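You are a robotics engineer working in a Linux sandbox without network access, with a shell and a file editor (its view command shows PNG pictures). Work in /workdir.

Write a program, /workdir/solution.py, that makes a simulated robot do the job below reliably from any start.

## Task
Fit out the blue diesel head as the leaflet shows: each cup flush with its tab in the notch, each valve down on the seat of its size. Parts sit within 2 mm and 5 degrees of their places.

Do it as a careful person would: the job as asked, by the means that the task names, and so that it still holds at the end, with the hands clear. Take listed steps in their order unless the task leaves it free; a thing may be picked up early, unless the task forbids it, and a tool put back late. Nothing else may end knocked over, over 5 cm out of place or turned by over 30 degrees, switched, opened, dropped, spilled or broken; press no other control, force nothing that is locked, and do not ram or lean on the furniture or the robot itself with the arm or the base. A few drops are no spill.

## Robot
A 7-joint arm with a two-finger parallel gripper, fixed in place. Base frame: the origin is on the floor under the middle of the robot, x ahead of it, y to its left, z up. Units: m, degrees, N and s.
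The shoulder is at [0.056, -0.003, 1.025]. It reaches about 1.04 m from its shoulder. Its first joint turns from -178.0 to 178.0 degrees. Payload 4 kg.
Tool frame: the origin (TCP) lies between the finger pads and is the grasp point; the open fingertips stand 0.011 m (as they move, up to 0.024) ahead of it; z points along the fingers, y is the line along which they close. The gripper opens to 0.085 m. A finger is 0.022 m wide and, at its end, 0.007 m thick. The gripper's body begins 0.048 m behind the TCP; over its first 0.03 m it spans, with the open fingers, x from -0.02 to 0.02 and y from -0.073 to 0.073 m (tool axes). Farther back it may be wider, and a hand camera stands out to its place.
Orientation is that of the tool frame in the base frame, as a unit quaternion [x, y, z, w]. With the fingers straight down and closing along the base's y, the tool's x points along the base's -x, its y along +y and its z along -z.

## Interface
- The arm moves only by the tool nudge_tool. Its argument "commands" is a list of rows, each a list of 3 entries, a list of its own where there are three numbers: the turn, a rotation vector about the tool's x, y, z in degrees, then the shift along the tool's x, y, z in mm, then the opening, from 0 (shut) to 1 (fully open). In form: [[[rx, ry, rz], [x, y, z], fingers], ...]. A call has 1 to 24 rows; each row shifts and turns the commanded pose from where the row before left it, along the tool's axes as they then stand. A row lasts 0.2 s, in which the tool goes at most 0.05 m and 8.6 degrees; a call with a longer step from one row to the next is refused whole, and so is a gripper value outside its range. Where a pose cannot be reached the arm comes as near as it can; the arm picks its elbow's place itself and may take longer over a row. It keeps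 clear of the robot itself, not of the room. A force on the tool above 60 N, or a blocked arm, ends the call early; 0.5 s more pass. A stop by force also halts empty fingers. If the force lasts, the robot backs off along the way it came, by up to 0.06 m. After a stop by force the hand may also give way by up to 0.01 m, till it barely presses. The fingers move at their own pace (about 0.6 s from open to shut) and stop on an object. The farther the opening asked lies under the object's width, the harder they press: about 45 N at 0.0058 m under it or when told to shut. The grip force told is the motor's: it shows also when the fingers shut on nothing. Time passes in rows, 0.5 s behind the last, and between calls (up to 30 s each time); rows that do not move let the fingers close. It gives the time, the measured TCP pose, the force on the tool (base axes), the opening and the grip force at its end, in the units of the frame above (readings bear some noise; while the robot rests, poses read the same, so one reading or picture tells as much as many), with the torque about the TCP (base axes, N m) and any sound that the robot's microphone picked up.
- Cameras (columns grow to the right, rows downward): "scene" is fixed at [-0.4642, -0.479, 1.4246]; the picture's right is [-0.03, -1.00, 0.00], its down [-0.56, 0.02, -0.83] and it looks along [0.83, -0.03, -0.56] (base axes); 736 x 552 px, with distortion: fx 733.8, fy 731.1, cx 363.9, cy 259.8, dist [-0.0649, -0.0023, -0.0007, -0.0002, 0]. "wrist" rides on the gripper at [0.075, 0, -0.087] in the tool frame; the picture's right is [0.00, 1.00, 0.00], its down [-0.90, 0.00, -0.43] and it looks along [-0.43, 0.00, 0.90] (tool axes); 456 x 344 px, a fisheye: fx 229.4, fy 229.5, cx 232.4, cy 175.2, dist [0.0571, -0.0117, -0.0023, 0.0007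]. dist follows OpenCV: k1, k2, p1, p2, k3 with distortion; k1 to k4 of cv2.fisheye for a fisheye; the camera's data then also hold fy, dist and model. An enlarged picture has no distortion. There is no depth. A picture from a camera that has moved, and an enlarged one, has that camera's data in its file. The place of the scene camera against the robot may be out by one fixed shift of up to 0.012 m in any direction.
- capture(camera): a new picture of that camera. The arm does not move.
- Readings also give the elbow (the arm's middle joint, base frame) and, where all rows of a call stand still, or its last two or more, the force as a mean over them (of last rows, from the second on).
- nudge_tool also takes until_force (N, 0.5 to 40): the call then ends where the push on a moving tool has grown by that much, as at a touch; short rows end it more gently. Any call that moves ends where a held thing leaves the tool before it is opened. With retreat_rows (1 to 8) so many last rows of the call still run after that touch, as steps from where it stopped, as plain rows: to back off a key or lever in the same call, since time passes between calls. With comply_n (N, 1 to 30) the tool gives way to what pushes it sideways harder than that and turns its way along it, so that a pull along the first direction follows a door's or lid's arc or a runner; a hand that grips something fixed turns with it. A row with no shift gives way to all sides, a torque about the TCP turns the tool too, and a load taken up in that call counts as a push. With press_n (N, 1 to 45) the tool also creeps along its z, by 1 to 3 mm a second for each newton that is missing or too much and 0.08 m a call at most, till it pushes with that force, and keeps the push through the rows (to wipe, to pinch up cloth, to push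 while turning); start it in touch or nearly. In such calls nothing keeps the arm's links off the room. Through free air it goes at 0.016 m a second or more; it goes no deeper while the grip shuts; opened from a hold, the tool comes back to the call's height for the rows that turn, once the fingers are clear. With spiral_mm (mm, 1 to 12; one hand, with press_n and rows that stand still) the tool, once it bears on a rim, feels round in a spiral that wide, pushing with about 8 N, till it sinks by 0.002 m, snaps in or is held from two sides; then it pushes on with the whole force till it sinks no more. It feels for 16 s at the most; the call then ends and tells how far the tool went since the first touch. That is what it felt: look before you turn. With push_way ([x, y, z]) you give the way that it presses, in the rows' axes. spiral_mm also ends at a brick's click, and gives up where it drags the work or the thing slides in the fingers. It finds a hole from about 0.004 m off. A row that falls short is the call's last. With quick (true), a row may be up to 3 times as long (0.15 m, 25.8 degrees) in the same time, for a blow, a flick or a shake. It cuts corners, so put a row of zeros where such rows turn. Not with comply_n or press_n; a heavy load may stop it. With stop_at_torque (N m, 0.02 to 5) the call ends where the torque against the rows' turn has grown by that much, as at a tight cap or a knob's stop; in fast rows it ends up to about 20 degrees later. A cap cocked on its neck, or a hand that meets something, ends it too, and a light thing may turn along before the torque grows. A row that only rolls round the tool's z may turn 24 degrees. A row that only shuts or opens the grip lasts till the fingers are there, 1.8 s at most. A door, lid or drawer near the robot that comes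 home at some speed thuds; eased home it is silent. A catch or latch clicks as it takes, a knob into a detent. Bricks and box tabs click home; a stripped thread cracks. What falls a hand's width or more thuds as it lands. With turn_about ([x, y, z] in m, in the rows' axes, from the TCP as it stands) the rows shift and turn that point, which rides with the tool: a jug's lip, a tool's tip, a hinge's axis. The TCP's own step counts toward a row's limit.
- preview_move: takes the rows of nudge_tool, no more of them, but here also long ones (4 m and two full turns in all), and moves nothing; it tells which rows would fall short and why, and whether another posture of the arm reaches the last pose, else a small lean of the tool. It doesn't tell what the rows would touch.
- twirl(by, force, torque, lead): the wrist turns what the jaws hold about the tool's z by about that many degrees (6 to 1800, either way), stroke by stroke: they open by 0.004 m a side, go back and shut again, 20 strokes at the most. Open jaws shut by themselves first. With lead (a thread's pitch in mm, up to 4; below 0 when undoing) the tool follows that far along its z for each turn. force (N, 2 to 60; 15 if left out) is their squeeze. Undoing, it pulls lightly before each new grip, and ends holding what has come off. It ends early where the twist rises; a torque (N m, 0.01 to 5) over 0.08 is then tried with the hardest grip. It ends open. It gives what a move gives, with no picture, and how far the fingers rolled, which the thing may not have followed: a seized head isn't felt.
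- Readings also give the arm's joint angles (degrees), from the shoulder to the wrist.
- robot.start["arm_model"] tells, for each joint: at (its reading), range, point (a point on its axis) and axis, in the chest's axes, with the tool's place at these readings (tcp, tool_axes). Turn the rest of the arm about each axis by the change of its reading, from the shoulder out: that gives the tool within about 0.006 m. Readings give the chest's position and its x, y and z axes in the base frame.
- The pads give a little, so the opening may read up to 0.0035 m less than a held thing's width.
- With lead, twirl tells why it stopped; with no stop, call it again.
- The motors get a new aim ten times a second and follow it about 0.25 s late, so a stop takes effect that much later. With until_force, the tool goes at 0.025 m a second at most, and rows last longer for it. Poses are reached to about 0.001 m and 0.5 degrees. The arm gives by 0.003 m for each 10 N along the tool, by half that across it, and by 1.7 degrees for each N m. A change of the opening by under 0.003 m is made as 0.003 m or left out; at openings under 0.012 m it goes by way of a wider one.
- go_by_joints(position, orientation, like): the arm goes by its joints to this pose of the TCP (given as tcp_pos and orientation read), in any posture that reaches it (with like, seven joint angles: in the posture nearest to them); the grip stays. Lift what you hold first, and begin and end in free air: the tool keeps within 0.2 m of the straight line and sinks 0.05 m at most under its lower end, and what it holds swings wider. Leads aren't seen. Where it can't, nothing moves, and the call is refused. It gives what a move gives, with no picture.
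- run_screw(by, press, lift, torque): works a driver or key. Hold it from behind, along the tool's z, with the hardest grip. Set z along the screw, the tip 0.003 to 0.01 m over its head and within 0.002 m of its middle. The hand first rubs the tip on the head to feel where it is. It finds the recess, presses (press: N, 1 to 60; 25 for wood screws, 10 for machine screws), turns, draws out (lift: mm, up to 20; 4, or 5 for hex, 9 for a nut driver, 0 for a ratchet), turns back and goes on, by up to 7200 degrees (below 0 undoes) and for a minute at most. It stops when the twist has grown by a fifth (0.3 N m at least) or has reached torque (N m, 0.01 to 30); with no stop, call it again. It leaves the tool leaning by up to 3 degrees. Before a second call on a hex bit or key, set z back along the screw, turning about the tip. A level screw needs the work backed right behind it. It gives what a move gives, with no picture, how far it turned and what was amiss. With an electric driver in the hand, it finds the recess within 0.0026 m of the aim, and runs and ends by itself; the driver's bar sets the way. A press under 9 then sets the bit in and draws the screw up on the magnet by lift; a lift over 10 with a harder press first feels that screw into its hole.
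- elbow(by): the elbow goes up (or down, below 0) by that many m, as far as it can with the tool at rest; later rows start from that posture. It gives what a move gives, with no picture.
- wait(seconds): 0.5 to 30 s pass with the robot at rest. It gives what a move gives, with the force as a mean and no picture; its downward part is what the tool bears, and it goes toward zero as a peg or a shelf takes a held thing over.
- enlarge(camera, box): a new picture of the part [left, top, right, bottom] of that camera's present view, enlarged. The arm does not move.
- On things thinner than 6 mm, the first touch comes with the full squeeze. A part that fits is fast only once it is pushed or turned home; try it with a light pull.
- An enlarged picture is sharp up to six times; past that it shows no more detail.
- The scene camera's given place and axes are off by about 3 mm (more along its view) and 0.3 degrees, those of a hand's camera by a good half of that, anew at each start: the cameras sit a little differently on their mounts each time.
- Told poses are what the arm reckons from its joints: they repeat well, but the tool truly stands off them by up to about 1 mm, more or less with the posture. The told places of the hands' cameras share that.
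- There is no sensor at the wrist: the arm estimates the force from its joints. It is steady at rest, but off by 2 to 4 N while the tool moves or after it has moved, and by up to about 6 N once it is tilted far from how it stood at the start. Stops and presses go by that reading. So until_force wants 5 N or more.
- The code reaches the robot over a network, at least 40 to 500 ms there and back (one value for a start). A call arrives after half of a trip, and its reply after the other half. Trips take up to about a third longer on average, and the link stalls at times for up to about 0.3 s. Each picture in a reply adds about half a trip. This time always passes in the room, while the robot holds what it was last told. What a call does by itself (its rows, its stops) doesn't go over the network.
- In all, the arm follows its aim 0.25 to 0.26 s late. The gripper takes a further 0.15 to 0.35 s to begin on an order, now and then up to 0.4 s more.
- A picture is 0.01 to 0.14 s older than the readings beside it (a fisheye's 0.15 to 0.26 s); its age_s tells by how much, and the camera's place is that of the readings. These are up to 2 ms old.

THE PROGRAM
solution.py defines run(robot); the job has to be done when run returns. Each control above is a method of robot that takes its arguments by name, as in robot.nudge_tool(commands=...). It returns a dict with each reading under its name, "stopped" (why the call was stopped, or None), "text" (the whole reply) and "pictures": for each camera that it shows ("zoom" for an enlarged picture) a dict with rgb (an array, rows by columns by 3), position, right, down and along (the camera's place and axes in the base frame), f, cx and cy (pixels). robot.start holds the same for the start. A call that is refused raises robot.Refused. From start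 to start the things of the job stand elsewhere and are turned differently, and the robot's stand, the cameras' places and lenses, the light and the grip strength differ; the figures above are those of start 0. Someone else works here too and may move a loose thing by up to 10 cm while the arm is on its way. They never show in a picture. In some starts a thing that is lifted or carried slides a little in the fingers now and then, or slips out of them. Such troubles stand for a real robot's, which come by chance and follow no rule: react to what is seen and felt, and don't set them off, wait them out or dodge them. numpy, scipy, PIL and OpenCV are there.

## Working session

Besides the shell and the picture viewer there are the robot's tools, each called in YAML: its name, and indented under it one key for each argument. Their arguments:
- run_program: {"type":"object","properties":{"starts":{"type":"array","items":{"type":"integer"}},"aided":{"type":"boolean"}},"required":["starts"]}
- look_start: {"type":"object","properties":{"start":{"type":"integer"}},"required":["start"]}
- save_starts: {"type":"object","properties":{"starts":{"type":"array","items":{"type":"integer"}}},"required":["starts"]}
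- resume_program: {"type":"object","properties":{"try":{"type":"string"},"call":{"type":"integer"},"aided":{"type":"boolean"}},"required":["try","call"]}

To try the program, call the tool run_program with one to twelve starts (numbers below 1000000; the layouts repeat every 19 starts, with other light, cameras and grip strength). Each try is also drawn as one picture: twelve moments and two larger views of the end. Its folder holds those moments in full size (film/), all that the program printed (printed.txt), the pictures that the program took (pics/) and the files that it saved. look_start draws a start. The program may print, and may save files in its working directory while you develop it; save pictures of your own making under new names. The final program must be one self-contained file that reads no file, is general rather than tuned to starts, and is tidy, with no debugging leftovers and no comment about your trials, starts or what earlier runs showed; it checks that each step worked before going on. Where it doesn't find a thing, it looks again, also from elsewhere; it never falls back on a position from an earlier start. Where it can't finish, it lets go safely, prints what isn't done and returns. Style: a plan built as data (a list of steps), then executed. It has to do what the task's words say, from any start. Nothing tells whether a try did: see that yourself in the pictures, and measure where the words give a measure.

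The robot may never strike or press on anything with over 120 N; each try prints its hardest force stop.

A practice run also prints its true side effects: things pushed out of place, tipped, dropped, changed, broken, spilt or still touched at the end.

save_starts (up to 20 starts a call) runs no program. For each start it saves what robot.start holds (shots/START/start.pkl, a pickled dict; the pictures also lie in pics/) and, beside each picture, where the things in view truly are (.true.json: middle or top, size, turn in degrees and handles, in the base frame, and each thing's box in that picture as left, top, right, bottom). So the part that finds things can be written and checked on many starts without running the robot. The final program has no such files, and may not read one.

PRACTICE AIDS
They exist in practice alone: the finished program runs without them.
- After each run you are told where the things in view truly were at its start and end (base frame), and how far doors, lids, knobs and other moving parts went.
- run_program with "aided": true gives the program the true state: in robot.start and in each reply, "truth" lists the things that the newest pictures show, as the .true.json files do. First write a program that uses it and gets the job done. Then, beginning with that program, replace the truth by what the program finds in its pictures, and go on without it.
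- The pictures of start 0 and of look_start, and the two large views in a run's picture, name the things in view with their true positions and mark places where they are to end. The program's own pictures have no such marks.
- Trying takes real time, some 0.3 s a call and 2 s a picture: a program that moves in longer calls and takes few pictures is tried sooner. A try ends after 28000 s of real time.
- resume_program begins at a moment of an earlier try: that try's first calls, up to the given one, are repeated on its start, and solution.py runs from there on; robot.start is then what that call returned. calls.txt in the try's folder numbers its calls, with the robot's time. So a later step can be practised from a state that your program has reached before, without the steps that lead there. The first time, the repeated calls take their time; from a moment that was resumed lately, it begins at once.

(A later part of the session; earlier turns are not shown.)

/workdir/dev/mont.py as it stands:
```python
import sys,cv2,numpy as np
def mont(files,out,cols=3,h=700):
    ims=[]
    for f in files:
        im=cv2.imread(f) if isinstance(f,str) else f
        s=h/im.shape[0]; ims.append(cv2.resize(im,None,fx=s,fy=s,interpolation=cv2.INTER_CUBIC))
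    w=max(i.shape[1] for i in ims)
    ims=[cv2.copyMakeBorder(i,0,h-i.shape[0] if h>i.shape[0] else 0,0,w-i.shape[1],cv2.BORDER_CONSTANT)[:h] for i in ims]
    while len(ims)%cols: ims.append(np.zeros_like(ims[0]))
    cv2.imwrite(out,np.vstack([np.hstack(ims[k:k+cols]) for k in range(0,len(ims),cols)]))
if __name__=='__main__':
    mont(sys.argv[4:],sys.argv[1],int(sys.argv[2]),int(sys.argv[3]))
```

```bash
cd /workdir; cat src/e_hand.py src/e_plan.py
```

```text
# ---------------------------------------------------------------- the hand

FULL_OPENING = 85 * MM
FINGERTIP = 24 * MM
FLIP = turn("x", 180)
WRIST_TURN = 160    # the hand may turn this far either way from having its camera face outward


class Trouble(Exception):
    """Something did not work out; another try may."""


class Missing(Exception):
    """Something that the job needs cannot be had."""


def stance(position, yaw, lean=0.0):
    """A tool pose: fingers down, the camera toward `yaw`, the fingers leaning away from it."""
    return level(position, yaw) @ FLIP @ turn("y", -lean)


def yaw_of(tool):
    return bearing(tool[..., :3, 1]) + 90


def lean_of(tool):
    """How far the fingers are from pointing straight down."""
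    return np.degrees(np.arccos(np.clip(-tool[..., 2, 2], -1, 1)))


def hand_blocks(width):
    """The hand as blocks of points in the tool frame: fingers, links, body, camera and wrist."""
    gap = width / 2 / MM
    spans = [((-11, s * gap, -14), (11, s * (gap + 8), 24)) for s in (-1, 1)]
    spans += [((-14, s * gap, -26), (14, s * (gap + 33), -9)) for s in (-1, 1)]
    spans += [((-20, -70, -85), (20, 70, -26)), ((-36, -36, -150), (36, 36, -80)),
              ((-53, -16, -125), (-30, 16, -82)), ((62, -15, -120), (100, 15, -79)),
              ((38, -47, -170), (80, 47, -120)), ((-44, -44, -330), (44, 44, -150))]
    blocks = []
    for low, high in spans:
        axes = [np.linspace(a, b, int(abs(b - a) / (18 - high[2] / 8)) + 2) for a, b in zip(low, high)]
        blocks.append(np.stack(np.meshgrid(*axes), -1).reshape(-1, 3) * MM)
    return blocks


class Hand:
    """The arm with its gripper and cameras, moved by poses in the base frame."""

    def __init__(self, robot):
        self.robot = robot
        self.mount = np.eye(4)
        self.opening = 1.0
        self.note(robot.start)
        model, chest = robot.start["arm_model"], np.array(robot.start["chest position"])
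        joints = np.array(model["point"]) + chest
        self.shoulder = np.r_[joints[0, :2], joints[1, 2]]
        self.upper_arm = np.linalg.norm(joints[3] - joints[1])
        self.forearm = np.linalg.norm(joints[5] - joints[3])
        self.wrist = np.linalg.norm(np.array(model["tcp"]) + chest - joints[5])
        self.lens = robot.start["pictures"]["wrist"]
        self.camera = inverse(self.pose) @ View(self.lens).told

    def note(self, reply):
        self.reply = reply
        self.pose = pose(reply["tcp_pos"], Rotation.from_quat(reply["orientation"]).as_matrix())
        self.width = reply["width"]
        return reply

    # reach

    def outward(self, point):
        return bearing(point - self.shoulder)

    def wrist_at(self, tool):
        """Where the wrist is for this tool pose, from the shoulder."""
        return tool[..., :3, 3] - self.wrist * tool[..., :3, 2] - self.shoulder

    def swing(self, tool):
        return wrap(yaw_of(tool) - bearing(self.wrist_at(tool)))

    def slack(self, tool):
        """How much farther out the wrist could go at this height."""
        x, y, z = self.wrist_at(tool).T
        return np.sqrt(np.maximum((self.upper_arm + self.forearm - 8 * MM) ** 2 - z ** 2, 0)) - np.hypot(x, y)

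    def reaches(self, tools):
        """Which of these poses the arm takes with its elbow up and its wrist bent the usual way."""
        wrist = self.wrist_at(tools)
        far = np.linalg.norm(wrist, axis=1, keepdims=True)
        bend = (self.forearm ** 2 + far ** 2 - self.upper_arm ** 2) / (2 * self.forearm * far)
        rise = np.arcsin(wrist[:, 2:] / far) - np.arccos(np.clip(bend, -1, 1))
        out = unit(wrist * (1, 1, 0))
        forearm = np.cos(rise) * out + np.sin(rise) * UP
        hinge = np.cross(forearm, tools[:, :3, 2])
        roll = np.arccos(np.clip(-np.sum(unit(hinge) * tools[:, :3, 1], axis=1), -1, 1))
        return ((self.slack(tools) >= 0) & (far[:, 0] > 0.28)
                & (np.sum(hinge * np.cross(UP, out), axis=1) > 0.12)
                & (np.sum(forearm * tools[:, :3, 2], axis=1) > np.cos(np.radians(110)))
                & (np.maximum(np.degrees(roll), np.abs(self.swing(tools))) <= WRIST_TURN))

    def drawn_in(self, tool):
        """The pose, brought in toward the shoulder as far as the arm's length asks."""
        for _ in range(3):
            tool = pose(heading(self.outward(tool[:3, 3])) * min(self.slack(tool), 0)) @ tool
        return tool

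    # motion

    def send(self, rows, **options):
        """Run rows of (turn, shift); tells whether they all ran."""
        rows = [[[float(v) for v in spin], [float(v) for v in shift], self.opening] for spin, shift in rows]
        for first in range(0, len(rows), 24):
            if self.note(self.robot.nudge_tool(commands=rows[first:first + 24], **options))["stopped"]:
                return False
        return True

    def rest(self, count=1, **options):
        return self.send([(np.zeros(3), np.zeros(3))] * count, **options)

    def path(self, start, goal, step):
        """Poses along a straight line, turning the way round that the wrist allows."""
        swing = self.swing(goal) - self.swing(start)
        spin = swing + wrap(yaw_of(goal) - yaw_of(start) - swing)
        rest = untwist(inverse(start) @ turn("z", -spin) @ goal)[3:]
        way = goal[:3, 3] - start[:3, 3]
        count = int(max(np.linalg.norm(way) / step, (abs(spin) + np.degrees(np.linalg.norm(rest))) / 7)) + 1
        return [pose(start[:3, 3] + share * way,
                     (turn("z", share * spin) @ start @ twist(np.r_[0, 0, 0, share * rest]))[:3, :3])
                for share in np.arange(1, count + 1) / count]

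    def follow(self, poses, **options):
        steps = [untwist(inverse(a) @ b) for a, b in zip([self.pose] + poses, poses + poses[-1:])]
        return self.send([(np.degrees(step[3:]), step[:3] / MM) for step in steps], **options)

    def move(self, goal, step=25 * MM, **options):
        return self.follow(self.path(self.pose, goal, step), **options)

    def shift(self, way, step, **options):
        return self.move(pose(way) @ self.pose, step, **options)

    def travel(self, goal, height):
        """Rise to that height, cross over and come down to the goal; a leaning hand crosses upright."""
        ends = [self.drawn_in(lifted(end, max(height - end[2, 3], 0))) for end in (self.pose, goal)]
        tops = [self.drawn_in(stance(end[:3, 3], yaw_of(end))) if lean_of(end) > 33 else end for end in ends]
        stops = [self.pose, ends[0], *tops, ends[1], goal]
        poses = []
        for leg, (start, end) in enumerate(zip(stops, stops[1:])):
            if leg in (0, 4) and not np.allclose(start, end, atol=1e-4):
                poses += self.path(start, end, 20 * MM)
            elif leg == 2 or not np.allclose(start, end, atol=1e-4):
                poses += [self.drawn_in(p) for p in self.path(start, end, 28 * MM)]
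        if not self.follow(poses):
            raise Trouble("the arm was stopped on its way: " + self.reply["stopped"])
        if gap_between(self.pose, goal)[0] > 10 * MM or gap_between(self.pose, goal)[1] > 5:
            raise Trouble("the arm fell short of its goal")

    def settle(self, goal, point, within):
        """Creep till a point of the tool frame stands over its goal; the joints move in small jerks."""
        for _ in range(4):
            miss = carry(goal, point) - carry(self.pose, point)
            skew = np.degrees(np.linalg.norm(untwist(inverse(self.pose) @ goal)[3:]))
            if np.hypot(*miss[:2]) < within and abs(miss[2]) < 1.2 * MM and skew < 0.45:
                return
            if skew < 0.35:
                self.shift(0.7 * miss, 4 * MM)
            else:
                self.move(goal, 4 * MM)

    def set_jaws(self, width):
        self.opening = float(np.clip(width / FULL_OPENING, 0, 1))
        self.rest()

    # sight

    def masked(self, picture):
        view = View(picture, self.mount)
        self.pose = view.told @ inverse(self.camera)
        return view.without([carry(self.pose, block) for block in hand_blocks(self.width)[:5]])

    def glance(self):
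        """The hand camera's whole picture."""
        return self.masked(self.robot.capture(camera="wrist")["pictures"]["wrist"])

    def study(self, points):
        """An enlarged picture of these points from the hand camera."""
        view = View(self.lens)
        view.pose = self.pose @ self.camera @ self.mount
        pixels, size = view.project(points), np.array(view.free.shape[::-1])
        low, high = np.clip(pixels.min(axis=0), 0, size), np.clip(pixels.max(axis=0), 0, size)
        half = np.clip((high - low) / 2, 30, size / 2)
        middle = np.clip((low + high) / 2, half, size - half)
        box = [int(v) for v in np.r_[middle - half, middle + half]]
        return self.masked(self.robot.enlarge(camera="wrist", box=box)["pictures"]["zoom"])

    def lookout(self, point, height, swing=-145, lean=15, slant=(0.3, 0.0)):
        """A pose at that height from which the camera looks down on the point, past the fingers.

        `slant` sets the camera off from over the point: ahead and aside, for each unit of its height.
        """
        tool = stance((0, 0, height), self.outward(point) + swing, lean)
        eye = carry(tool, self.camera[:3, 3])
        over = carry(level(point, yaw_of(tool)), np.r_[slant, 0] * (eye[2] - point[2]))
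        return self.drawn_in(pose((over - eye) * (1, 1, 0)) @ tool)

# ---------------------------------------------------------------- ways to hold a part and to turn it over

@dataclass(frozen=True)
class Grip:
    tool: np.ndarray    # the tool's pose in the part's frame
    width: float        # the part's width between the pads
    cost: float
    final: bool = False  # whether the part can be set into the head with it

    @property
    def opening(self):
        return self.width + 12 * MM


@dataclass(frozen=True)
class Move:
    """Take the part so, and bring it to that cylinder or else to rest on the bench in that pose."""
    part: np.ndarray
    grip: Grip
    cost: float
    cylinder: int = None
    rest: np.ndarray = None


def from_above(angle, lean, depth, ahead=0.0):
    """A tool pose that has the middle of the part's top that deep between the pads (mm)."""
    return stance((0, 0, 0), angle, lean) @ pose((-ahead * MM, 0, -depth * MM))


def nested(angle, lean):
    """A leaning tool pose whose fingertips clear the bench both with the cup standing and lying."""
    cos, sin, _ = heading(abs(lean))
    tip = -UP * (15 - 11 * sin) - np.sign(lean) * heading(angle) * (11 - 11 * cos)
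    return stance(tip * MM, angle, lean) @ pose((0, 0, -FINGERTIP))


def cup_grips():
    across, beside_tab = 2 * CUP.radius, np.r_[-36:37:6, 144:217:6]
    steep = (35, 45, 55, -35, -45, -55)
    bottom, middle = pose(-UP * CUP.length) @ turn("x", 180), inverse(centred(CUP))
    grips = [Grip(from_above(angle, lean, 14 + 0.1 * abs(lean)), across, 0.03 * abs(wrap(angle - 10)), True)
             for angle in beside_tab for lean in span(-32, 32, 8)]
    grips += [Grip(nested(angle, lean), across, 0) for angle in beside_tab for lean in steep]
    grips += [Grip(bottom @ nested(angle, lean), across, 0) for angle in (0, 180) for lean in steep]
    grips += [Grip(bottom @ from_above(angle, lean, 15), across, 0)
              for angle in range(0, 360, 30) for lean in (0, 24, -24)]
    grips += [Grip(from_above(angle, lean, 15), across + 8 * MM, 20) for angle in (90, 270) for lean in (0, 16, -16)]
    grips += [Grip(from_above(angle, 0, 21.5), across, 30) for angle in beside_tab[::3]]
    for angle in range(0, 360, 10):
        for flip in (0, 180):
            end = turn("z", flip) @ pose((0, 0, 3 * MM - FINGERTIP))
            grips.append(Grip(middle @ turn("z", angle) @ turn("x", 90) @ end, CUP.length, 0))
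            grips.append(Grip(middle @ turn("z", angle) @ turn("y", 90) @ end, across + 4 * MM, 30))
    return grips


def valve_grips(kind):
    across = 2 * kind.radius
    grips = [Grip(from_above(0, lean, 5), across, 0, True) for lean in (20, 26)]
    grips += [Grip(from_above(0, lean, 11), across, 10, True) for lean in (20, 26)]
    grips += [Grip(from_above(0, lean, 17 - (across - 28 * MM) / 2 / MM, -3), across, 20, True) for lean in (28, 36)]
    over_stem = (-14 * MM, 0, 3 * MM + FINGERTIP)
    grips += [Grip(inverse(lying(kind)) @ stance(over_stem, yaw), 2 * STEM_RADIUS, 0) for yaw in (0, 180)]
    return grips


GRIPS = {CUP: cup_grips(), LARGE: valve_grips(LARGE), SMALL: valve_grips(SMALL)}
CROWDING_COST = np.array([0, 5, 25, 60, np.inf])
REGRIP_COST = 80


def efforts(hand, space, frames, grips):
    """How awkward each grip is on a part in each of these poses; infinite where it cannot be had."""
    tools = np.array(frames)[:, None] @ np.array([grip.tool for grip in grips])
    costs = np.full(tools.shape[:2], np.inf)
    able = (lean_of(tools) < 60) & (np.abs(tools[..., 2, 1]) < 0.35)
    able[able] = hand.reaches(tools[able]) & hand.reaches(lifted(tools[able], 45 * MM))
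    for column, grip in enumerate(grips):
        some = tools[able[:, column], column]
        if len(some):
            points = np.vstack(hand_blocks(grip.opening)) @ np.swapaxes(some[:, :3, :3], 1, 2) + some[:, None, :3, 3]
            costs[able[:, column], column] = (CROWDING_COST[space.crowding(points)] + 0.1 * lean_of(some)
                                              + 40 * np.abs(some[:, 2, 1]) + 0.01 * np.abs(hand.swing(some) + 125))
    return costs


def resting_poses(hand, space, kind):
    """Poses in which a part can be left on a free spot of the bench."""
    ways = [lying(kind)]
    if kind is CUP:
        ways += [pose(UP * CUP.length), turn("x", 180)] + [lying(CUP) @ turn("z", roll) for roll in (60, -60, 110, -110)]
    return [level(spot, yaw) @ way for spot in space.free_spots(hand.shoulder)
            for yaw in range(0, 360, 30) for way in ways]


def plan_move(hand, space, kind, part, places):
    """The first move of the easiest way to one of these places, regripping on the bench if need be.

    Its cost is infinite where there is no way.
    """
    grips, cylinders = GRIPS[kind], list(places)
    own = np.array([grip.cost for grip in grips])
    alike = [part] if kind is CUP else [part @ turn("z", angle) for angle in range(0, 360, 15)]
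    taking = efforts(hand, space, alike, grips) + own
    placing = np.tile([0 if grip.final else np.inf for grip in grips], (len(places), 1))
    if kind is CUP:
        placing = placing + efforts(hand, space, [lifted(places[c], 14 * MM) for c in cylinders], grips)
    onward = direct = placing.min(axis=0)
    rests = resting_poses(hand, space, kind) if np.min(taking + direct) > REGRIP_COST else []
    if rests:
        resting = efforts(hand, space, rests, grips)
        for _ in range(4):
            leaving = resting + np.min(resting + own + onward, axis=1, keepdims=True) + REGRIP_COST
            onward = np.minimum(direct, leaving.min(axis=0))
    row, column = np.unravel_index(np.argmin(taking + onward), taking.shape)
    cost = taking[row, column] + onward[column]
    log("plan", desc(part), "cost", cost, taking[row, column], "grip", column, "lean", lean_of(alike[row] @ grips[column].tool), "swing", hand.swing(alike[row] @ grips[column].tool), len(rests))
    if direct[column] <= onward[column]:
        return Move(alike[row], grips[column], cost, cylinder=cylinders[np.argmin(placing[:, column])])
    return Move(alike[row], grips[column], cost, rest=rests[np.argmin(leaving[:, column])])
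```

```bash
cd /workdir; cat src/f_job.py src/z_dev.py; cat dev/build.sh
```

```text
# ---------------------------------------------------------------- the job

# Points of the head's frame to look down on: first the usual ones, then others.
SURVEYS = (((0.12, 0.13), (-0.04, 0.15), (-0.2, 0.1)),
           ((0.2, 0.03), (0.06, 0.2), (-0.12, 0.2), (-0.28, 0.02), (-0.02, 0.05)))
FLUSH, ALIGNED = 1.2 * MM, 3.0


class Job:
    def __init__(self, robot):
        self.robot = robot
        self.hand = Hand(robot)
        self.head = None
        self.room = None
        self.free = {kind: list(range(len(CYLINDERS))) for kind in KINDS}
        self.held = None    # the pose, in the tool frame, of the part that the hand carries
        self.misled = []    # points at which a part was sighted but not found

    @property
    def deck(self):
        return self.head[2, 3]

    def place_of(self, kind, cylinder, head):
        return head @ level((CYLINDERS[cylinder] + kind.place[0], kind.place[1], 0), 90)

    def travel(self, goal, carried=None):
        self.hand.travel(goal, self.deck + 60 * MM + (carried.length - 20 * MM if carried else 0))

    # ------------------------------------------------ the head

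    def sight_head(self):
        """Rough poses of the head with their scores: from the scene camera, then from the hand."""
        hand, height = self.hand, BENCH_HEIGHT + DECK_OVER_BENCH
        scene = View(self.robot.start["pictures"]["scene"])
        middle = scene.eye + scene.pose[:3, 2] * (height - scene.eye[2]) / scene.pose[2, 2]
        yield spot_head(scene, middle, 0.6, np.arange(0, 360, 4))
        for aside in (0, -35, 35, -70, 70):
            point = np.r_[hand.shoulder[:2], height] + 0.6 * heading(hand.outward(middle) + aside)
            hand.travel(hand.lookout(point, height + 0.25), height + 0.25)
            yield spot_head(hand.glance(), point, 0.4, np.arange(0, 360, 4))
            yield spot_head(View(self.robot.capture(camera="scene")["pictures"]["scene"]),
                            middle, 0.6, np.arange(0, 360, 4))

    def find_head(self):
        hand = self.hand
        for rough, score in self.sight_head():
            log("rough head", desc(rough), score)
            if score > 0.5:
                self.head = rough
                self.travel(hand.lookout(rough[:3, 3], self.deck + 0.08, -140))
                view = hand.glance()
                rough, _ = spot_head(view, rough[:3, 3], 0.2, bearing(rough[:3, 0]) + span(-6, 6, 2))
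                self.head, share = fit_outline([(view, deck_outline())], rough, (3, 3, 5, 0.3, 0.3, 2), 4 * MM)
                log("head", desc(self.head), share)
                if share > 0.6:
                    return
        raise Trouble("the head was not found")

    def calibrate(self):
        """Find how the hand camera sits on its mount, from views of the deck with the hand turned."""
        hand, seen = self.hand, []
        for swing, lean in ((-150, 25), (-100, 0), (-30, 0), (-80, 20), (-150, 5)):
            self.travel(hand.lookout(self.head[:3, 3], self.deck + 0.07, swing, lean))
            view = hand.study(carry(self.head, corners((-0.09, -0.055, 0), (0.09, 0.055, 0))))
            head, share = fit_outline([(view, deck_outline())], self.head, (4, 4, 4, 1, 1, 1), 6 * MM)
            log("cal", desc(head), share)
            if share > 0.6:
                seen.append((view.told, inverse(view.pose) @ head))
        if len(seen) < 3:
            raise Trouble("the deck could not be measured")
        rough = self.head
        spread = np.repeat((0.4, 0.06), 3) * MM_AND_DEGREES
        play = np.repeat((1.5, 0.2), 3) * MM_AND_DEGREES

        def misses(state):
            mount, head = twist(state[:6]), rough @ twist(state[6:])
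            return np.concatenate([state[:6] / play] + [
                untwist(inverse(head) @ told @ mount @ relative) / spread for told, relative in seen])

        result = least_squares(misses, np.zeros(12), x_scale=1e-3, loss="soft_l1", f_scale=2)
        hand.mount, self.head = twist(result.x[:6]), rough @ twist(result.x[6:])
        log("mount", result.x[:3] / MM, np.degrees(result.x[3:6]), desc(self.head), np.round(result.fun[6:], 1))

    def feel_deck(self):
        """Touch the deck with the fingertips: the pictures leave its height least sure."""
        hand = self.hand
        spot = carry(self.head, (CYLINDERS[2] / 2, POCKET_Y - 3 * MM, FINGERTIP + 8 * MM))
        hand.set_jaws(0)
        for _ in range(3):
            self.travel(stance(spot, hand.outward(spot) - 150))
            touched = not hand.shift(-UP * 14 * MM, 0.7 * MM, until_force=5)
            rise = hand.pose[2, 3] - FINGERTIP - self.deck
            log("felt", rise / MM, hand.reply["force"], touched)
            hand.shift(UP * 20 * MM, 10 * MM)
            if touched and abs(rise) < 3 * MM:
                self.head = lifted(self.head, rise)
                hand.mount = inverse(hand.camera) @ pose((0, 0, -rise)) @ hand.camera @ hand.mount
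                return
        raise Trouble("the deck was not felt where it was seen")

    def look_at_cylinder(self, cylinder, hidden=()):
        """The head's pose in a picture of one cylinder, so that the arm's own errors drop out."""
        view = self.hand.study(carry(self.head, corners((-0.06, -0.052, 0), (0.06, 0.06, 0))
                                     + (CYLINDERS[cylinder], 0, 0)))
        head, share = fit_outline([(view.without(hidden), deck_outline())], self.head,
                                  (1.5, 1.5, 0.3, 0.1, 0.1, 0.2), 2.5 * MM)
        log("head here", (head[:3, 3] - self.head[:3, 3]) / MM, desc(head), share)
        return head if share > 0.5 else self.head

    # ------------------------------------------------ finding a part

    def survey(self, points):
        views = []
        for x, y in points:
            self.travel(self.hand.lookout(carry(self.head, (x, y, -0.08)), self.deck + 0.1))
            views.append(self.hand.glance())
        self.room = Room(self.head, views)

    def examine(self, kind, guess):
        """The pose of a part that may lie in any way, from three sides; None if it is not there."""
        hand, middle, views = self.hand, middle_of(kind, guess), []
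        hidden = [] if middle[2] > self.deck - 10 * MM else [self.room.casting]
        for lean, slant in ((0, (-0.1, 0.5)), (20, (0.55, 0)), (0, (-0.1, -0.5))):
            self.travel(hand.lookout(middle, self.deck + 0.08, lean=lean, slant=slant))
            self.room.views.append(hand.glance())
            views.append(hand.study(hull_of(kind, guess, 18 * MM)).without(hidden))
        if kind is CUP:
            part, score = fit_fallen_cup(views, middle)
        else:
            guesses = [level(middle, yaw) @ pose(-middle) @ guess for yaw in span(-6, 6, 2)]
            part, score = fit_body(kind, views, guesses, dict(x=(-8, 8, 2), y=(-8, 8, 2), z=(-2, 8, 2)))
        log("examined", kind.name, desc(part), "middle", middle_of(kind, part) / MM, "x", part[:3, 0], score, truth(hand, part))
        if score < 0.5:
            self.misled.append(middle)
            return None
        return part

    def believable(self, kind, guess):
        return all(np.linalg.norm(middle_of(kind, guess) - point) > 15 * MM for point in self.misled)

    def fallen(self, kind):
        """The parts of a kind that are not upright on the bench or in the block, one by one."""
        if kind is CUP:
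            seated = [self.place_of(CUP, c, self.head) for c in range(len(CYLINDERS)) if c not in self.free[CUP]]
            guesses = [pose(middle) @ centred(CUP) for middle in self.room.spot_fallen_cups(seated)]
        else:
            guesses = self.room.spot_fallen_valves(kind)
        for guess in guesses[:4]:
            part = self.examine(kind, guess) if self.believable(kind, guess) else None
            if part is not None:
                yield part

    def plan(self, kind, part):
        places = {c: self.place_of(kind, c, self.head) for c in self.free[kind]}
        return plan_move(self.hand, Space(self.room, kind, part), kind, part, places)

    def choose_move(self, kind):
        """Look round and choose what to do next; a fallen part comes first."""
        for points in SURVEYS:
            self.survey(points)
            missing = len(self.free[kind])
            upright = [part for part in self.room.upright[kind] if self.believable(kind, part)][:missing]
            for part in self.fallen(kind) if len(upright) < missing else ():
                move = self.plan(kind, part)
                if np.isfinite(move.cost):
                    return move
            moves = sorted((self.plan(kind, part) for part in upright), key=lambda move: move.cost)
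            if moves and np.isfinite(moves[0].cost):
                return moves[0]
            self.misled.clear()
        raise Missing(f"no {kind.name} was found that the hand can take")

    def measure(self, kind, guess):
        """The exact pose of a part that is near the guess and lies as the guess does, or None."""
        if tilt_of(guess) > 6:
            view = self.hand.study(hull_of(kind, guess, 14 * MM))
            part, score = locate(view, body_outline(kind, guess, view.eye), guess,
                                 dict(x=(-4, 4, 0.5), y=(-4, 4, 0.5)), pose(guess[:3, 3]))
            log("measure fallen", kind.name, (part[:3, 3] - guess[:3, 3]) / MM, score)
            return part if score > 0.45 else None
        view = self.hand.study(carry(guess, arc(0, 0, 0, 32 * MM, 8)[:, :3]))
        ranges = dict(x=(-2, 2, 0.4), y=(-2, 2, 0.4), **(dict(rz=(-9, 9, 3)) if kind is CUP else {}))
        for rough, _ in spot_parts(view, kind, guess[:3, 3], 12 * MM)[:2]:
            part, score = locate(view, top_outline(kind, rough, view.eye), rough, ranges)
            log("measure", kind.name, desc(part), _, score, (part[:3, 3] - guess[:3, 3]) / MM, truth(self.hand, part))
            if score > (0.8 if kind is CUP else 0.55) and np.linalg.norm(part[:3, 3] - guess[:3, 3]) < 20 * MM:
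                return level(part[:3, 3], bearing((part if kind is CUP else guess)[:3, 0]))
        return None

    # ------------------------------------------------ taking it

    def approach(self, kind, move):
        """Hover over the part and look at it again; gives the move as it now has to be made."""
        for _ in range(3):
            self.hand.opening = move.grip.opening / FULL_OPENING
            self.travel(lifted(move.part @ move.grip.tool, 35 * MM))
            part = self.measure(kind, move.part)
            if part is None and kind is CUP and self.brass_at(middle_of(kind, move.part)):
                part = self.examine(kind, move.part)
            elif part is not None and np.all(np.less(gap_between(part, move.part), (5 * MM, 10))):
                return replace(move, part=part)
            if part is None:
                self.misled.append(middle_of(kind, move.part))
                break
            move = self.plan(kind, part)
            if not np.isfinite(move.cost):
                break
        raise Trouble("it is not where it was seen")

    def brass_at(self, point):
        chart = Chart(self.hand.glance(), point, 10 * MM, 1 * MM)
        return np.median(warmth(chart.rgb)) > self.room.blue + 0.18

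    def pick(self, kind, move):
        """Grip the part and lift it clear."""
        hand, goal = self.hand, move.part @ move.grip.tool
        hand.move(lifted(goal, 20 * MM))
        if not hand.move(goal, 3 * MM, until_force=7):
            log("! touched", (hand.pose[2, 3] - goal[2, 3]) / MM, hand.reply["force"])
            if hand.pose[2, 3] > goal[2, 3] + 3 * MM:
                raise Trouble("the fingers met something beside it")
            goal = lifted(goal, hand.pose[2, 3] - goal[2, 3] + 1 * MM)
        hand.settle(goal, inverse(move.grip.tool)[:3, 3], 0.7 * MM)
        hand.set_jaws(0)
        if abs(hand.width - move.grip.width + 1 * MM) > (3 if move.grip.final else 8) * MM or hand.width < 3 * MM:
            raise Trouble("it is not between the fingers")
        held = inverse(hand.pose) @ move.part
        if move.cylinder is not None and tilt_of(move.part) < 6:
            turns = dict(rz=(-6, 6, 2)) if kind is CUP else {}
            held = self.top_in_hand(kind, held, x=(-3, 3, 0.3), y=(-3, 3, 0.3), **turns)
        log("gripped", hand.width, hand.reply["force"], held[:3, 3] / MM, (hand.pose @ held)[:3, 3] / MM, truth(hand))
        if not hand.shift(UP * (20 * MM if kind is CUP else 45 * MM), 6 * MM):
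            raise Trouble("it did not come up with the fingers")
        self.held = held

    def top_in_hand(self, kind, held, **ranges):
        """The held part's pose in the tool frame, from its top; the ranges go along the hand's heading."""
        hand = self.hand
        around = hull_of(kind, hand.pose @ held, 9 * MM)
        view = hand.study(around if kind is CUP else np.vstack([around[:12], around[:12] - UP * 14 * MM]))
        view.free = view.whole
        frame = hand.pose @ held
        square = frame @ turn("z", yaw_of(hand.pose) - bearing(frame[:3, 0]))
        outline = top_outline(kind, frame, view.eye)
        if kind is CUP:
            outline = np.vstack([outline, foot_outline(kind, frame, view.eye)])
        outline = outline[np.abs(carry(inverse(square) @ frame, outline[:, :3])[:, 1]) < kind.radius - 1.5 * MM]
        found, score = locate(view, outline, frame, ranges, square)
        log("top in hand", untwist(inverse(square) @ found @ inverse(frame) @ square) / MM_AND_DEGREES, score)
        if kind is CUP and "z" in ranges:
            ranges = dict(x=(-3, 3, 0.5), y=(0, 0, 0.3), z=(-3, 3, 0.5), rx=(0, 0, 0.5), ry=(-5, 5, 1), rz=(0, 0, 1))
            found, score = locate(view, outline, found, ranges, found @ inverse(frame) @ square)
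            log("free in hand", untwist(inverse(square) @ found @ inverse(frame) @ square) / MM_AND_DEGREES, score)
        if score < 0.4:
            raise Trouble("it is not seen between the fingers")
        return inverse(hand.pose) @ found

    def tip_in_hand(self, kind, held):
        """The held valve's pose in the tool frame, from where its tip shows against the deck."""
        hand = self.hand
        view = hand.study(hull_of(kind, hand.pose @ held, 14 * MM)[12:])
        frame = hand.pose @ held
        found, score = locate(view, foot_outline(kind, frame, view.eye), frame,
                              dict(rx=(-6, 6, 0.17), ry=(-6, 6, 0.17)))
        log("tip", np.degrees(untwist(inverse(frame) @ found)[3:]), score)
        if score < 0.6:
            raise Trouble("its stem is not seen")
        return inverse(hand.pose) @ found

    def release(self, width):
        self.hand.set_jaws(width + 1 * MM)
        self.hand.set_jaws(width + 10 * MM)
        self.held = None
        self.hand.shift(UP * 40 * MM, 10 * MM)

    def set_down(self, kind, rest):
        """Leave the held part on the bench in that pose."""
        hand = self.hand
        self.travel(lifted(rest @ inverse(self.held), 16 * MM), kind)
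        hand.shift(-UP * 20 * MM, 1.2 * MM, until_force=7)
        log("set down", desc(hand.pose @ self.held), "for", desc(rest), hand.reply["force"], hand.width, truth(hand))
        self.release(hand.width + 2 * MM)
        log("left", truth(hand, rest))

    def let_go(self, kind):
        """Empty the hand safely and draw it back."""
        hand = self.hand
        if self.held is not None and hand.width > 3 * MM:
            hand.shift(UP * max(self.deck + 40 * MM + kind.length - hand.pose[2, 3], 0), 10 * MM)
            part = hand.pose @ self.held
            space = Space(self.room, kind, part)
            rests = resting_poses(hand, space, kind)
            costs = efforts(hand, space, rests, [Grip(inverse(self.held), hand.width, 0)]) if rests else [np.inf]
            if not np.isfinite(np.min(costs)):
                raise Missing(f"there is no room to put the {kind.name} down; the hand keeps it")
            self.set_down(kind, rests[np.argmin(costs)])
        else:
            self.held = None
            hand.set_jaws(max(hand.opening * FULL_OPENING, hand.width + 10 * MM))
            hand.shift(UP * 20 * MM, 10 * MM)

    # ------------------------------------------------ setting it in

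    def tool_for(self, kind, place):
        """The tool pose that brings the held part to that place; a valve may be turned any way."""
        if kind is not CUP:
            upright = level(place[:3, 3], 0) @ inverse(self.held)
            place = level(place[:3, 3], self.hand.outward(place[:3, 3]) - 148 - yaw_of(upright))
        return place @ inverse(self.held)

    def line_up(self, kind, cylinder):
        """Measure the part in the fingers, where it may have slid; gives its place as seen from over it."""
        hand, place = self.hand, self.place_of(kind, cylinder, self.head)
        if kind is CUP:
            self.travel(lifted(self.tool_for(kind, place), kind.length + 14 * MM), kind)
            self.held = self.top_in_hand(kind, self.held, y=(-1.5, 1.5, 0.3), z=(-11, 4, 0.3), rz=(-2, 2, 2))
        else:
            plain = self.head @ level((CYLINDERS[cylinder] + np.sign(kind.place[0]) * 36 * MM, 28 * MM, 0), 90)
            self.travel(lifted(self.tool_for(kind, plain), kind.length + 28 * MM), kind)
            self.held = self.top_in_hand(kind, self.held, y=(-1.5, 1.5, 0.3), z=(-19, 4, 0.3))
            hand.move(lifted(self.tool_for(kind, plain), kind.length + 14 * MM), 10 * MM)
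            self.held = self.tip_in_hand(kind, self.held)
            hand.move(lifted(self.tool_for(kind, place), kind.length + 8 * MM), 10 * MM)
        log("in hand", self.held[:3, 3] / MM, desc(hand.pose @ self.held), truth(hand))
        return self.place_of(kind, cylinder, self.look_at_cylinder(cylinder, [hull_of(kind, hand.pose @ self.held, 2 * MM)]))

    def enter(self, kind, place):
        """Lower the part's foot into its bore; tells whether it went in."""
        hand, home = self.hand, self.tool_for(kind, place)
        mouth, aim, enough = (0.0, 6 * MM, 3.5 * MM) if kind is CUP else (-GUIDE_DEPTH, 9 * MM, 6 * MM)
        foot = carry(self.held, -UP * kind.length)

        def depth():
            return place[2, 3] + mouth - carry(hand.pose, foot)[2]

        hand.move(lifted(home, kind.length + mouth + 3 * MM), 8 * MM)
        hand.settle(lifted(home, kind.length + mouth + 2 * MM), foot, 0.4 * MM)
        hand.shift(-UP * (aim - depth()), 0.7 * MM, until_force=6)
        log("first", depth() > enough, depth() / MM, hand.reply["force"], (carry(hand.pose, foot) - place[:3, 3]) / MM, truth(hand))
        if depth() < enough and kind is CUP:
            hand.rest(4, press_n=8, spiral_mm=3, push_way=[float(v) for v in -hand.pose[2, :3]])
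            log("spiral", depth() / MM, hand.reply["force"], (carry(hand.pose, foot) - place[:3, 3]) / MM, hand.reply["stopped"])
        if hand.width < 3 * MM:
            raise Trouble("it has slipped out of the fingers")
        return depth() > enough

    def insert(self, kind, cylinder):
        hand = self.hand
        for _ in range(4):
            if self.enter(kind, self.line_up(kind, cylinder)):
                lowest = carry(hand.pose, np.vstack(hand_blocks(hand.width)))[:, 2].min()
                if lowest > self.deck + 2 * MM:
                    hand.shift(UP * (self.deck + 1 * MM - lowest), 3 * MM, until_force=8)
                log("down", (lowest - self.deck) / MM, (carry(hand.pose, self.held[:3, 3])[2] - self.deck) / MM, hand.reply["force"], truth(hand))
                self.release(2 * kind.radius)
                return
            hand.shift(UP * (30 * MM), 6 * MM)
        raise Trouble("it does not go in")

    def check(self, kind, cylinder):
        """How high the part stands over its place and how far it is turned; None if it is not there."""
        hand = self.hand
        self.travel(hand.lookout(carry(self.head, (CYLINDERS[cylinder], 0, 0)), self.deck + 0.06, lean=20, slant=(0.7, 0)))
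        place = self.place_of(kind, cylinder, self.look_at_cylinder(cylinder))
        view = hand.study(hull_of(kind, place, 10 * MM)[:12])
        outline = top_outline(kind, place, view.eye) if kind is CUP else arc(0, 0, 0, kind.face, 80)
        frame, score = locate(view, outline, place, dict(
            x=(0, 0, 0.1), y=(0, 0, 0.1), z=(-1, 16, 0.3), **(dict(rz=(-30, 30, 2)) if kind is CUP else {})))
        off = untwist(inverse(place) @ frame)
        inner = edge_scores(view, slot_outline(), [frame], 0.3 * MM)[0] if kind is CUP else edge_scores(
            view, arc(0, 0, -4 * MM, kind.radius - 4 * MM, 40, 1), place @ trial_moves(dict(z=(-2, 2, 0.4))), 0.5 * MM).max()
        log("check", kind.name, cylinder, off[:3] / MM, np.degrees(off[5]), score, inner, truth(hand, place))
        if score < 0.45 or (inner < 0.5 if kind is CUP else inner > 0.45):
            return None
        return off[2], np.degrees(off[5])

    def press(self, kind, cylinder, height, angle):
        """Press on the part with the shut fingertips and turn them by that angle."""
        hand, spot = self.hand, self.place_of(kind, cylinder, self.head)[:3, 3]
        hand.opening = 0.0
        over = stance(spot + UP * (FINGERTIP + height + 4 * MM), hand.outward(spot) - 140)
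        self.travel(over)
        hand.settle(over, np.array([0, 0, FINGERTIP]), 0.5 * MM)
        hand.shift(-UP * (height + 8 * MM), 1 * MM, until_force=6)
        log("press", hand.reply["force"], (hand.pose[2, 3] - FINGERTIP - self.deck) / MM, truth(hand), yaw_of(hand.pose))
        still = np.zeros(3)
        hand.send([((0, 0, -angle / 6), still)] * 6 + [(still, still)] * 2, press_n=8)
        log("turned", angle, hand.reply["force"], truth(hand), yaw_of(hand.pose))

    def seat(self, kind, cylinder):
        """Check a place, and press and turn its part till it sits right; tells whether it does."""
        slip, before = 3.5, None
        for presses in range(8):
            found = self.check(kind, cylinder)
            if found is None:
                return False
            height, angle = found
            if height < FLUSH and abs(angle) < ALIGNED + 0.2 * presses:
                return True
            if before is not None:
                slip = slip + 2 if angle * before > 0 else slip / 2
            before = angle
            self.press(kind, cylinder, height, -angle - slip * np.sign(angle))
        return False

    # ------------------------------------------------ steps of the plan

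    def fit(self, kind):
        """Bring one more part of this kind to a free place in the head."""
        self.misled.clear()
        for _ in range(12):
            cylinder = None
            try:
                move = self.approach(kind, self.choose_move(kind))
                self.pick(kind, move)
                cylinder = move.cylinder
                if cylinder is None:
                    self.set_down(kind, move.rest)
                else:
                    self.insert(kind, cylinder)
            except Trouble as trouble:
                log("TROUBLE", trouble)
                print(f"{kind.name}: {trouble}; trying again")
                self.let_go(kind)
            if cylinder is not None and self.seat(kind, cylinder):
                self.free[kind].remove(cylinder)
                return
        raise Trouble(f"the {kind.name} could not be fitted")

    def inspect(self):
        wrong = [f"the {kind.name} of cylinder {cylinder + 1}" for cylinder in range(len(CYLINDERS))
                 for kind in KINDS if not self.seat(kind, cylinder)]
        if wrong:
            raise Trouble("not seated: " + ", ".join(wrong))

    def withdraw(self):
        self.hand.shift(UP * 0.08, 20 * MM)


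PLAN = [
    ("find the head", Job.find_head, ()),
    ("calibrate the hand camera", Job.calibrate, ()),
    ("feel the height of the deck", Job.feel_deck, ()),
    *[(f"fit {kind.name} {number}", Job.fit, (kind,)) for kind in KINDS for number in (1, 2, 3)],
    ("check all nine places", Job.inspect, ()),
]


def run(robot):
    job = Job(robot)
    for index, (name, action, arguments) in enumerate(PLAN):
        try:
            action(job, *arguments)
        except (Trouble, Missing, robot.Refused) as trouble:
            print(f"Stopped at '{name}': {trouble}.")
            print("Not done: " + "; ".join(step[0] for step in PLAN[index:]) + ".")
            break
    else:
        print("All cups and valves are fitted.")
    job.withdraw()

# ---- development hooks
import pickle as _pk, os as _os
np.set_printoptions(precision=2, suppress=True, linewidth=200)
_S = dict(n=0, t=0.0, k=0, pic=None)
def desc(T): return '%s yaw %.2f tilt %.2f' % (np.round(T[:3, 3] * 1000, 2), bearing(T[:3, 0]), tilt_of(T))
_LOG = open('log.txt', 'w')
def log(*a): print('[%d %.0fs]' % (_S['n'], _S['t']), *[('%.3f' % x if isinstance(x, (float, np.floating)) else x) for x in a], file=_LOG, flush=True)
def truth(hand, frame=None):
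    t = [x for x in (_S.get('truth') or []) if 'block' not in x['name'] and 'leaflet' not in x['name']]
    if not t: return ''
    x = min(t, key=lambda x: np.linalg.norm(np.r_[x['centre'][:2], x['foot_top_z'][1]] - (carry(hand.pose, (0, 0, 0.015)) if frame is None else frame[:3, 3])))
    return 'TRUE %s yaw %s tilt %s top %s' % (x['centre'], x['yaw'], x['tilt'], x['foot_top_z'][1])
class _Rec:
    def __init__(s, r): s._r = r; s.start = r.start; s.Refused = r.Refused; s.f = open('calls.pkl', 'wb'); s.keep('start', {}, r.start)
    def keep(s, name, kw, rep):
        d = {k: v for k, v in rep.items() if k != 'pictures'}
        d['pictures'] = {c: dict(p, rgb=cv2.imencode('.png', np.asarray(p['rgb']))[1]) for c, p in (rep.get('pictures') or {}).items()}
        _pk.dump((_S['n'], name, kw, d), s.f); s.f.flush()
    def __getattr__(s, name):
        fn = getattr(s._r, name)
        def call(**kw):
            rep = fn(**kw); _S['n'] += 1; _S['t'] = rep.get('time_s', _S['t']); s.keep(name, kw, rep); _S['truth'] = rep.get('truth')
            t = rep.get('text', '')
            extra = [l for l in t.split('\n') if l.startswith(('out of reach', 'sound', 'heard')) or 'sound' in l or 'left the' in l or 'leaves' in l]
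            if extra: log('NOTE', name, extra)
            return rep
        return call
_run = run
def run(robot): _run(_Rec(robot))
#!/bin/bash
cd /workdir
if [ "$1" = final ]; then python3 dev/final.py; else cat src/[a-z]_*.py > solution.py; fi
python3 -m py_compile solution.py && wc -l solution.py
```

```bash
cd /workdir/dev; cat lib.py t41.py rep.py; ls ../ ; ls ../tries 2>/dev/null | tail -30
```

```text
import glob, pickle, json, sys, time
sys.path.insert(0,'/workdir/dev')
from mont import mont
_src=''.join(open(f).read() for f in sorted(glob.glob('/workdir/src/[a-y]_*.py')))
exec(compile(_src,'src','exec'),globals())
def log(*a): print(*[('%.3f' % x if isinstance(x, (float, np.floating)) else x) for x in a])
def truth(*a): return ''
np.set_printoptions(precision=4,suppress=True,linewidth=160)
def draw(view,items,k=2):
    im=cv2.resize(np.clip(255*(view.rgb/255)**0.8,0,255).astype(np.uint8),None,fx=k,fy=k,interpolation=cv2.INTER_CUBIC)
    m=cv2.resize(view.free,None,fx=k,fy=k,interpolation=cv2.INTER_NEAREST)
    cs,_=cv2.findContours(1-m,cv2.RETR_LIST,cv2.CHAIN_APPROX_SIMPLE); cv2.drawContours(im,cs,-1,(0,255,255),1)
    for pts,col in items:
        for u,v in (view.project(pts)+0.5)*k-0.5:
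            if abs(u)<1e4 and abs(v)<1e4: cv2.circle(im,(int(u*16),int(v*16)),16,col,-1,cv2.LINE_AA,4)
    return im[:,:,::-1].copy()
def desc(T): return '%s yaw %.2f tilt %.2f'%(np.round(T[:3,3]*1000,2),bearing(T[:3,0]),tilt_of(T))
def calls(run):
    d=glob.glob(f'/workdir/runs/{run}*')[0]; out=[]
    with open(d+'/calls.pkl','rb') as f:
        while True:
            try: n,name,kw,r=pickle.load(f)
            except Exception: break
            out.append((name,kw,r))
    return out
def pic(r,k=None):
    p=r['pictures'][k] if k else list(r['pictures'].values())[-1]
    return dict(p,rgb=cv2.imdecode(p['rgb'],1))
def toolpose(C,n):
    while 'tcp_pos' not in C[n][2]: n-=1
    r=C[n][2]; return pose(r['tcp_pos'],Rotation.from_quat(r['orientation']).as_matrix())
import re
def campose(C,n):
    cam=inverse(toolpose(C,0))@View(pic(C[0][2],'wrist')).told
    p=list(C[n][2]['pictures'].values())[-1]
    u,_,vt=np.linalg.svd(np.array([p[k] for k in ('right','down','along')],float).T)
    return pose(p['position'],u@vt)@inverse(cam)
def logof(run): return open(glob.glob(f'/workdir/runs/{run}*')[0]+'/log.txt').read().split('\n')
def nums(s): return np.array([float(x) for x in re.findall(r'-?\d+\.\d*(?:e-?\d+)?|-?\d+',s)])
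def setup(run):
    """calls, mount, head"""
    C=calls(run); L=logof(run)
    m=nums([l for l in L if '] mount' in l][0].split('mount')[1]); rise=nums([l for l in L if '] felt' in l][0].split('felt')[1])[0]*MM
    cam=inverse(toolpose(C,0))@View(pic(C[0][2],'wrist')).told
    mount=inverse(cam)@pose((0,0,-rise))@cam@twist(np.r_[m[:3]*MM,np.radians(m[3:6])])
    return C,mount,level(m[6:9]*MM+UP*rise,m[9])
from lib import *
C,mount,head=setup(sys.argv[1])
class R: start=dict(C[0][2],pictures={k:pic(C[0][2],k) for k in ('scene','wrist')})
hand=Hand(R); hand.mount=mount
views=[]
for n in map(int,sys.argv[2:]):
    hand.width=toolwidth=[c[2]['width'] for c in C[:n] if 'width' in c[2]][-1]
    views.append(hand.masked(pic(C[n][2])))
t=time.time(); room=Room(head,views); print('room',time.time()-t)
print(room.spot_fallen_cups([]))
for kind in KINDS:
    for part in room.upright[kind]:
        t=time.time(); sp=Space(room,kind,part); t1=time.time()
        m=plan_move(hand,sp,kind,part,{c:head@level((CYLINDERS[c]+kind.place[0],kind.place[1],0),90) for c in range(3)}); print('   ',m.cylinder,t1-t,time.time()-t1)
print(len(GRIPS[CUP]),len(np.vstack(hand_blocks(0.04))))
for way in (turn('x',180),lying(CUP),lying(CUP)@turn('z',100)):
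    part=level(np.r_[room.upright[CUP][0][:2,3],room.bench],40)@way
    t=time.time(); sp=Space(room,CUP,part); m=plan_move(hand,sp,CUP,part,{c:head@level((CYLINDERS[c],POCKET_Y,0),90) for c in range(3)}); print('   ',desc(m.rest),time.time()-t)
im=np.dstack([room.bare*120,np.clip((sp.ceilings[0]-room.bench)*2000,0,255),np.clip(sp.open*2500,0,255)]).astype(np.uint8)
cv2.imwrite('/workdir/pics/a.jpg',cv2.resize(im[::-1],None,fx=2,fy=2))
from lib import *
import os
for d in sorted(sum([glob.glob(f'/workdir/runs/{a}*') for a in sys.argv[1:]],[])):
    L=open(d+'/log.txt').read().split('\n'); print('==',os.path.basename(d),open(d+'/printed.txt').read()[-400:].strip())
    yaws=[];mins={}
    for l in L:
        b=l.split('] ',1)[-1]; x=nums(b); show=False
        def low(k,v): mins[k]=min(mins.get(k,9),round(float(v),2))
        if b.startswith(('TROUBLE','NOTE','spiral','!')): show=True
        if b.startswith('top in hand'): low('top',x[6]); show=np.abs(x[:3]).max()>1.7 or x[13]-x[6]>0.12
        if b.startswith('tip'): low('tip',x[3]); show=np.abs(x[:2]).max()>1.3
        if b.startswith('first') and 'False' in b: show=True
        if b.startswith('check cup'): yaws.append('%d:%.1f'%(x[0],x[4])); low('ccup',x[5]); show=x[3]>1
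        elif b.startswith('check'): low('cvalve',x[5]); show=abs(x[3])>1
        if b.startswith('measure'): low('m'+b.split()[1],x[6])
        if b.startswith('head here'): low('head',x[-1])
        if show: print('  ',l[:190])
    print('   yaws',' '.join(yaws),mins)
__pycache__
bak
dev
pics
runs
shots
solution.py
src
start0
```

```bash
cd /workdir; dev/build.sh; cd dev; time python3 t41.py 014_start17 18 30 33 2>&1 | cut -c1-220
```

```text
1539 solution.py
upright cup [ 198.86 -565.96  758.5 ] yaw 170.00 tilt 0.00 0.957
upright cup [ 187.6  -764.17  758.5 ] yaw 130.00 tilt 0.00 0.933
upright large valve [ 268.98 -441.64  844.5 ] yaw 0.00 tilt 0.00 0.909
upright large valve [ 344.73 -451.64  844.5 ] yaw 0.00 tilt 0.00 0.886
upright small valve [ 301.14 -483.8   844.5 ] yaw 0.00 tilt 0.00 0.899
upright small valve [ 312.57 -409.49  844.5 ] yaw 0.00 tilt 0.00 0.615
room 7.969703674316406
brass [(0.72, [-0.09, -1.005, 0.751]), (0.79, [-0.057, -0.783, 0.751]), (0.72, [0.3, -0.283, 0.751]), (0.58, [-0.195, -0.8, 0.751]), (0.68, [0.253, -0.33, 0.751]), (0.6, [0.515, -0.318, 0.751]), (0.54, [-0.052, -0.908, 0
[array([-0.0572, -0.7826,  0.7515]), array([-0.0897, -1.0051,  0.7515]), array([ 0.3003, -0.2826,  0.7515]), array([ 0.2528, -0.3301,  0.7515]), array([ 0.5153, -0.3176,  0.7515]), array([ 0.2878, -0.5076,  0.7515]), arr
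plan [ 198.86 -565.96  758.5 ] yaw 170.00 tilt 0.00 cost 2.294 1.254 grip 59 lean 8.000 swing -109.588 0
    0 0.09843015670776367 0.27652645111083984
plan [ 187.6  -764.17  758.5 ] yaw 130.00 tilt 0.00 cost 67.541 64.222 grip 116 lean 32.000 swing -100.793 0
    2 0.09363126754760742 0.15505290031433105
plan [ 268.98 -441.64  844.5 ] yaw 0.00 tilt 0.00 cost 8.663 8.663 grip 0 lean 20.000 swing 41.338 0
    0 0.09142065048217773 0.008438348770141602
plan [ 344.73 -451.64  844.5 ] yaw 0.00 tilt 0.00 cost 7.031 7.031 grip 0 lean 20.000 swing -128.085 0
    0 0.09003281593322754 0.007945060729980469
plan [ 301.14 -483.8   844.5 ] yaw 0.00 tilt 0.00 cost 18.659 18.659 grip 2 lean 20.000 swing 40.898 0
    0 0.08976006507873535 0.007628440856933594
plan [ 312.57 -409.49  844.5 ] yaw 0.00 tilt 0.00 cost 7.864 7.864 grip 0 lean 20.000 swing -38.624 0
    0 0.09183526039123535 0.008074760437011719
597 421
plan [ 198.86 -565.96  740.5 ] yaw 40.00 tilt 180.00 cost 270.992 2.616 grip 412 lean 24.000 swing -146.613 336
    [ 150.28 -517.63  740.5 ] yaw 150.00 tilt 180.00 0.9843049049377441
plan [ 191.96 -571.75  754.5 ] yaw 40.00 tilt 90.00 cost inf inf grip 0 lean 115.386 swing 142.239 336
    [  82.78 -680.13  758.5 ] yaw -30.00 tilt 0.00 0.940964937210083
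plan [ 191.96 -571.75  754.5 ] yaw 130.00 tilt 90.00 cost inf inf grip 0 lean 103.433 swing 128.705 336
    [  82.78 -680.13  758.5 ] yaw -30.00 tilt 0.00 0.9472084045410156
real	0m12.671s
user	0m12.505s
sys	0m0.265s
```

run_program:
  starts: [0,1]
  aided: true

```text
start 0: the program ran to its end; ended at 602 s after 383 calls; force stops 0; side effects: none; picture: runs/016_start0/film.png
truly, at the start (base frame, m): large intake valve middle [0.329, -0.446, 0.795], turned -139.0 degrees; small exhaust valve middle [0.371, -0.41, 0.795], turned -139.0 degrees; precombustion cup middle [0.206, -0.569, 0.749], turned -86.0 degrees; large intake valve middle [0.335, -0.369, 0.795], turned -139.0 degrees; small exhaust valve middle [0.287, -0.482, 0.795], turned -139.0 degrees; precombustion cup middle [0.156, -0.616, 0.749], turned -154.0 degrees; large intake valve middle [0.252, -0.441, 0.795], turned -139.0 degrees; small exhaust valve middle [0.294, -0.405, 0.795], turned -139.0 degrees; precombustion cup middle [0.136, -0.787, 0.749], turned -68.0 degrees; valve block middle [0.311, -0.426, 0.76], turned -139.0 degrees
truly, at the end (base frame, m): large intake valve middle [0.347, -0.617, 0.806], turned -173.0 degrees; small exhaust valve middle [0.376, -0.589, 0.806], turned -156.0 degrees; precombustion cup middle [0.305, -0.601, 0.846], turned -134.0 degrees; large intake valve middle [0.291, -0.674, 0.806], turned -159.0 degrees; small exhaust valve middle [0.319, -0.645, 0.806], turned -164.0 degrees; precombustion cup middle [0.248, -0.659, 0.846], turned -135.0 degrees; large intake valve middle [0.403, -0.561, 0.806], turned -123.0 degrees; small exhaust valve middle [0.263, -0.702, 0.806], turned -178.0 degrees; precombustion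 cup middle [0.362, -0.545, 0.846], turned -135.0 degrees; leaflet middle [0.46, -0.75, 0.873], turned -137.0 degrees; valve block middle [0.311, -0.426, 0.76], turned -139.0 degrees
cup: the arm was stopped on its way: stopped in row 5: the held thing left the tool; the commanded pose is now the measured one; trying again
All cups and valves are fitted.

start 1: the program ran to its end; ended at 511 s after 309 calls; force stops 0; side effects: none; picture: runs/016_start1/film.png
truly, at the start (base frame, m): large intake valve middle [0.302, -0.47, 0.795], turned -142.0 degrees; small exhaust valve middle [0.346, -0.436, 0.795], turned -142.0 degrees; precombustion cup middle [0.191, -0.549, 0.749], turned -96.0 degrees; large intake valve middle [0.313, -0.394, 0.795], turned -142.0 degrees; small exhaust valve middle [0.259, -0.504, 0.795], turned -142.0 degrees; precombustion cup middle [0.129, -0.698, 0.749], turned -133.0 degrees; large intake valve middle [0.226, -0.461, 0.795], turned -142.0 degrees; small exhaust valve middle [0.269, -0.427, 0.795], turned -142.0 degrees; precombustion cup middle [0.135, -0.632, 0.749], turned -72.0 degrees; valve block middle [0.286, -0.449, 0.76], turned -142.0 degrees
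truly, at the end (base frame, m): large intake valve middle [0.347, -0.618, 0.806], turned -173.0 degrees; small exhaust valve middle [0.263, -0.702, 0.806], turned -178.0 degrees; precombustion cup middle [0.361, -0.545, 0.846], turned -136.0 degrees; large intake valve middle [0.29, -0.674, 0.806], turned 178.0 degrees; small exhaust valve middle [0.376, -0.589, 0.806], turned -136.0 degrees; precombustion cup middle [0.305, -0.602, 0.846], turned -136.0 degrees; large intake valve middle [0.403, -0.561, 0.806], turned 120.0 degrees; small exhaust valve middle [0.319, -0.645, 0.806], turned 179.0 degrees; precombustion cup middle [0.248, -0.658, 0.846], turned -134.0 degrees; leaflet middle [0.444, -0.767, 0.873], turned -136.0 degrees; valve block middle [0.286, -0.449, 0.76], turned -142.0 degrees
All cups and valves are fitted.
```

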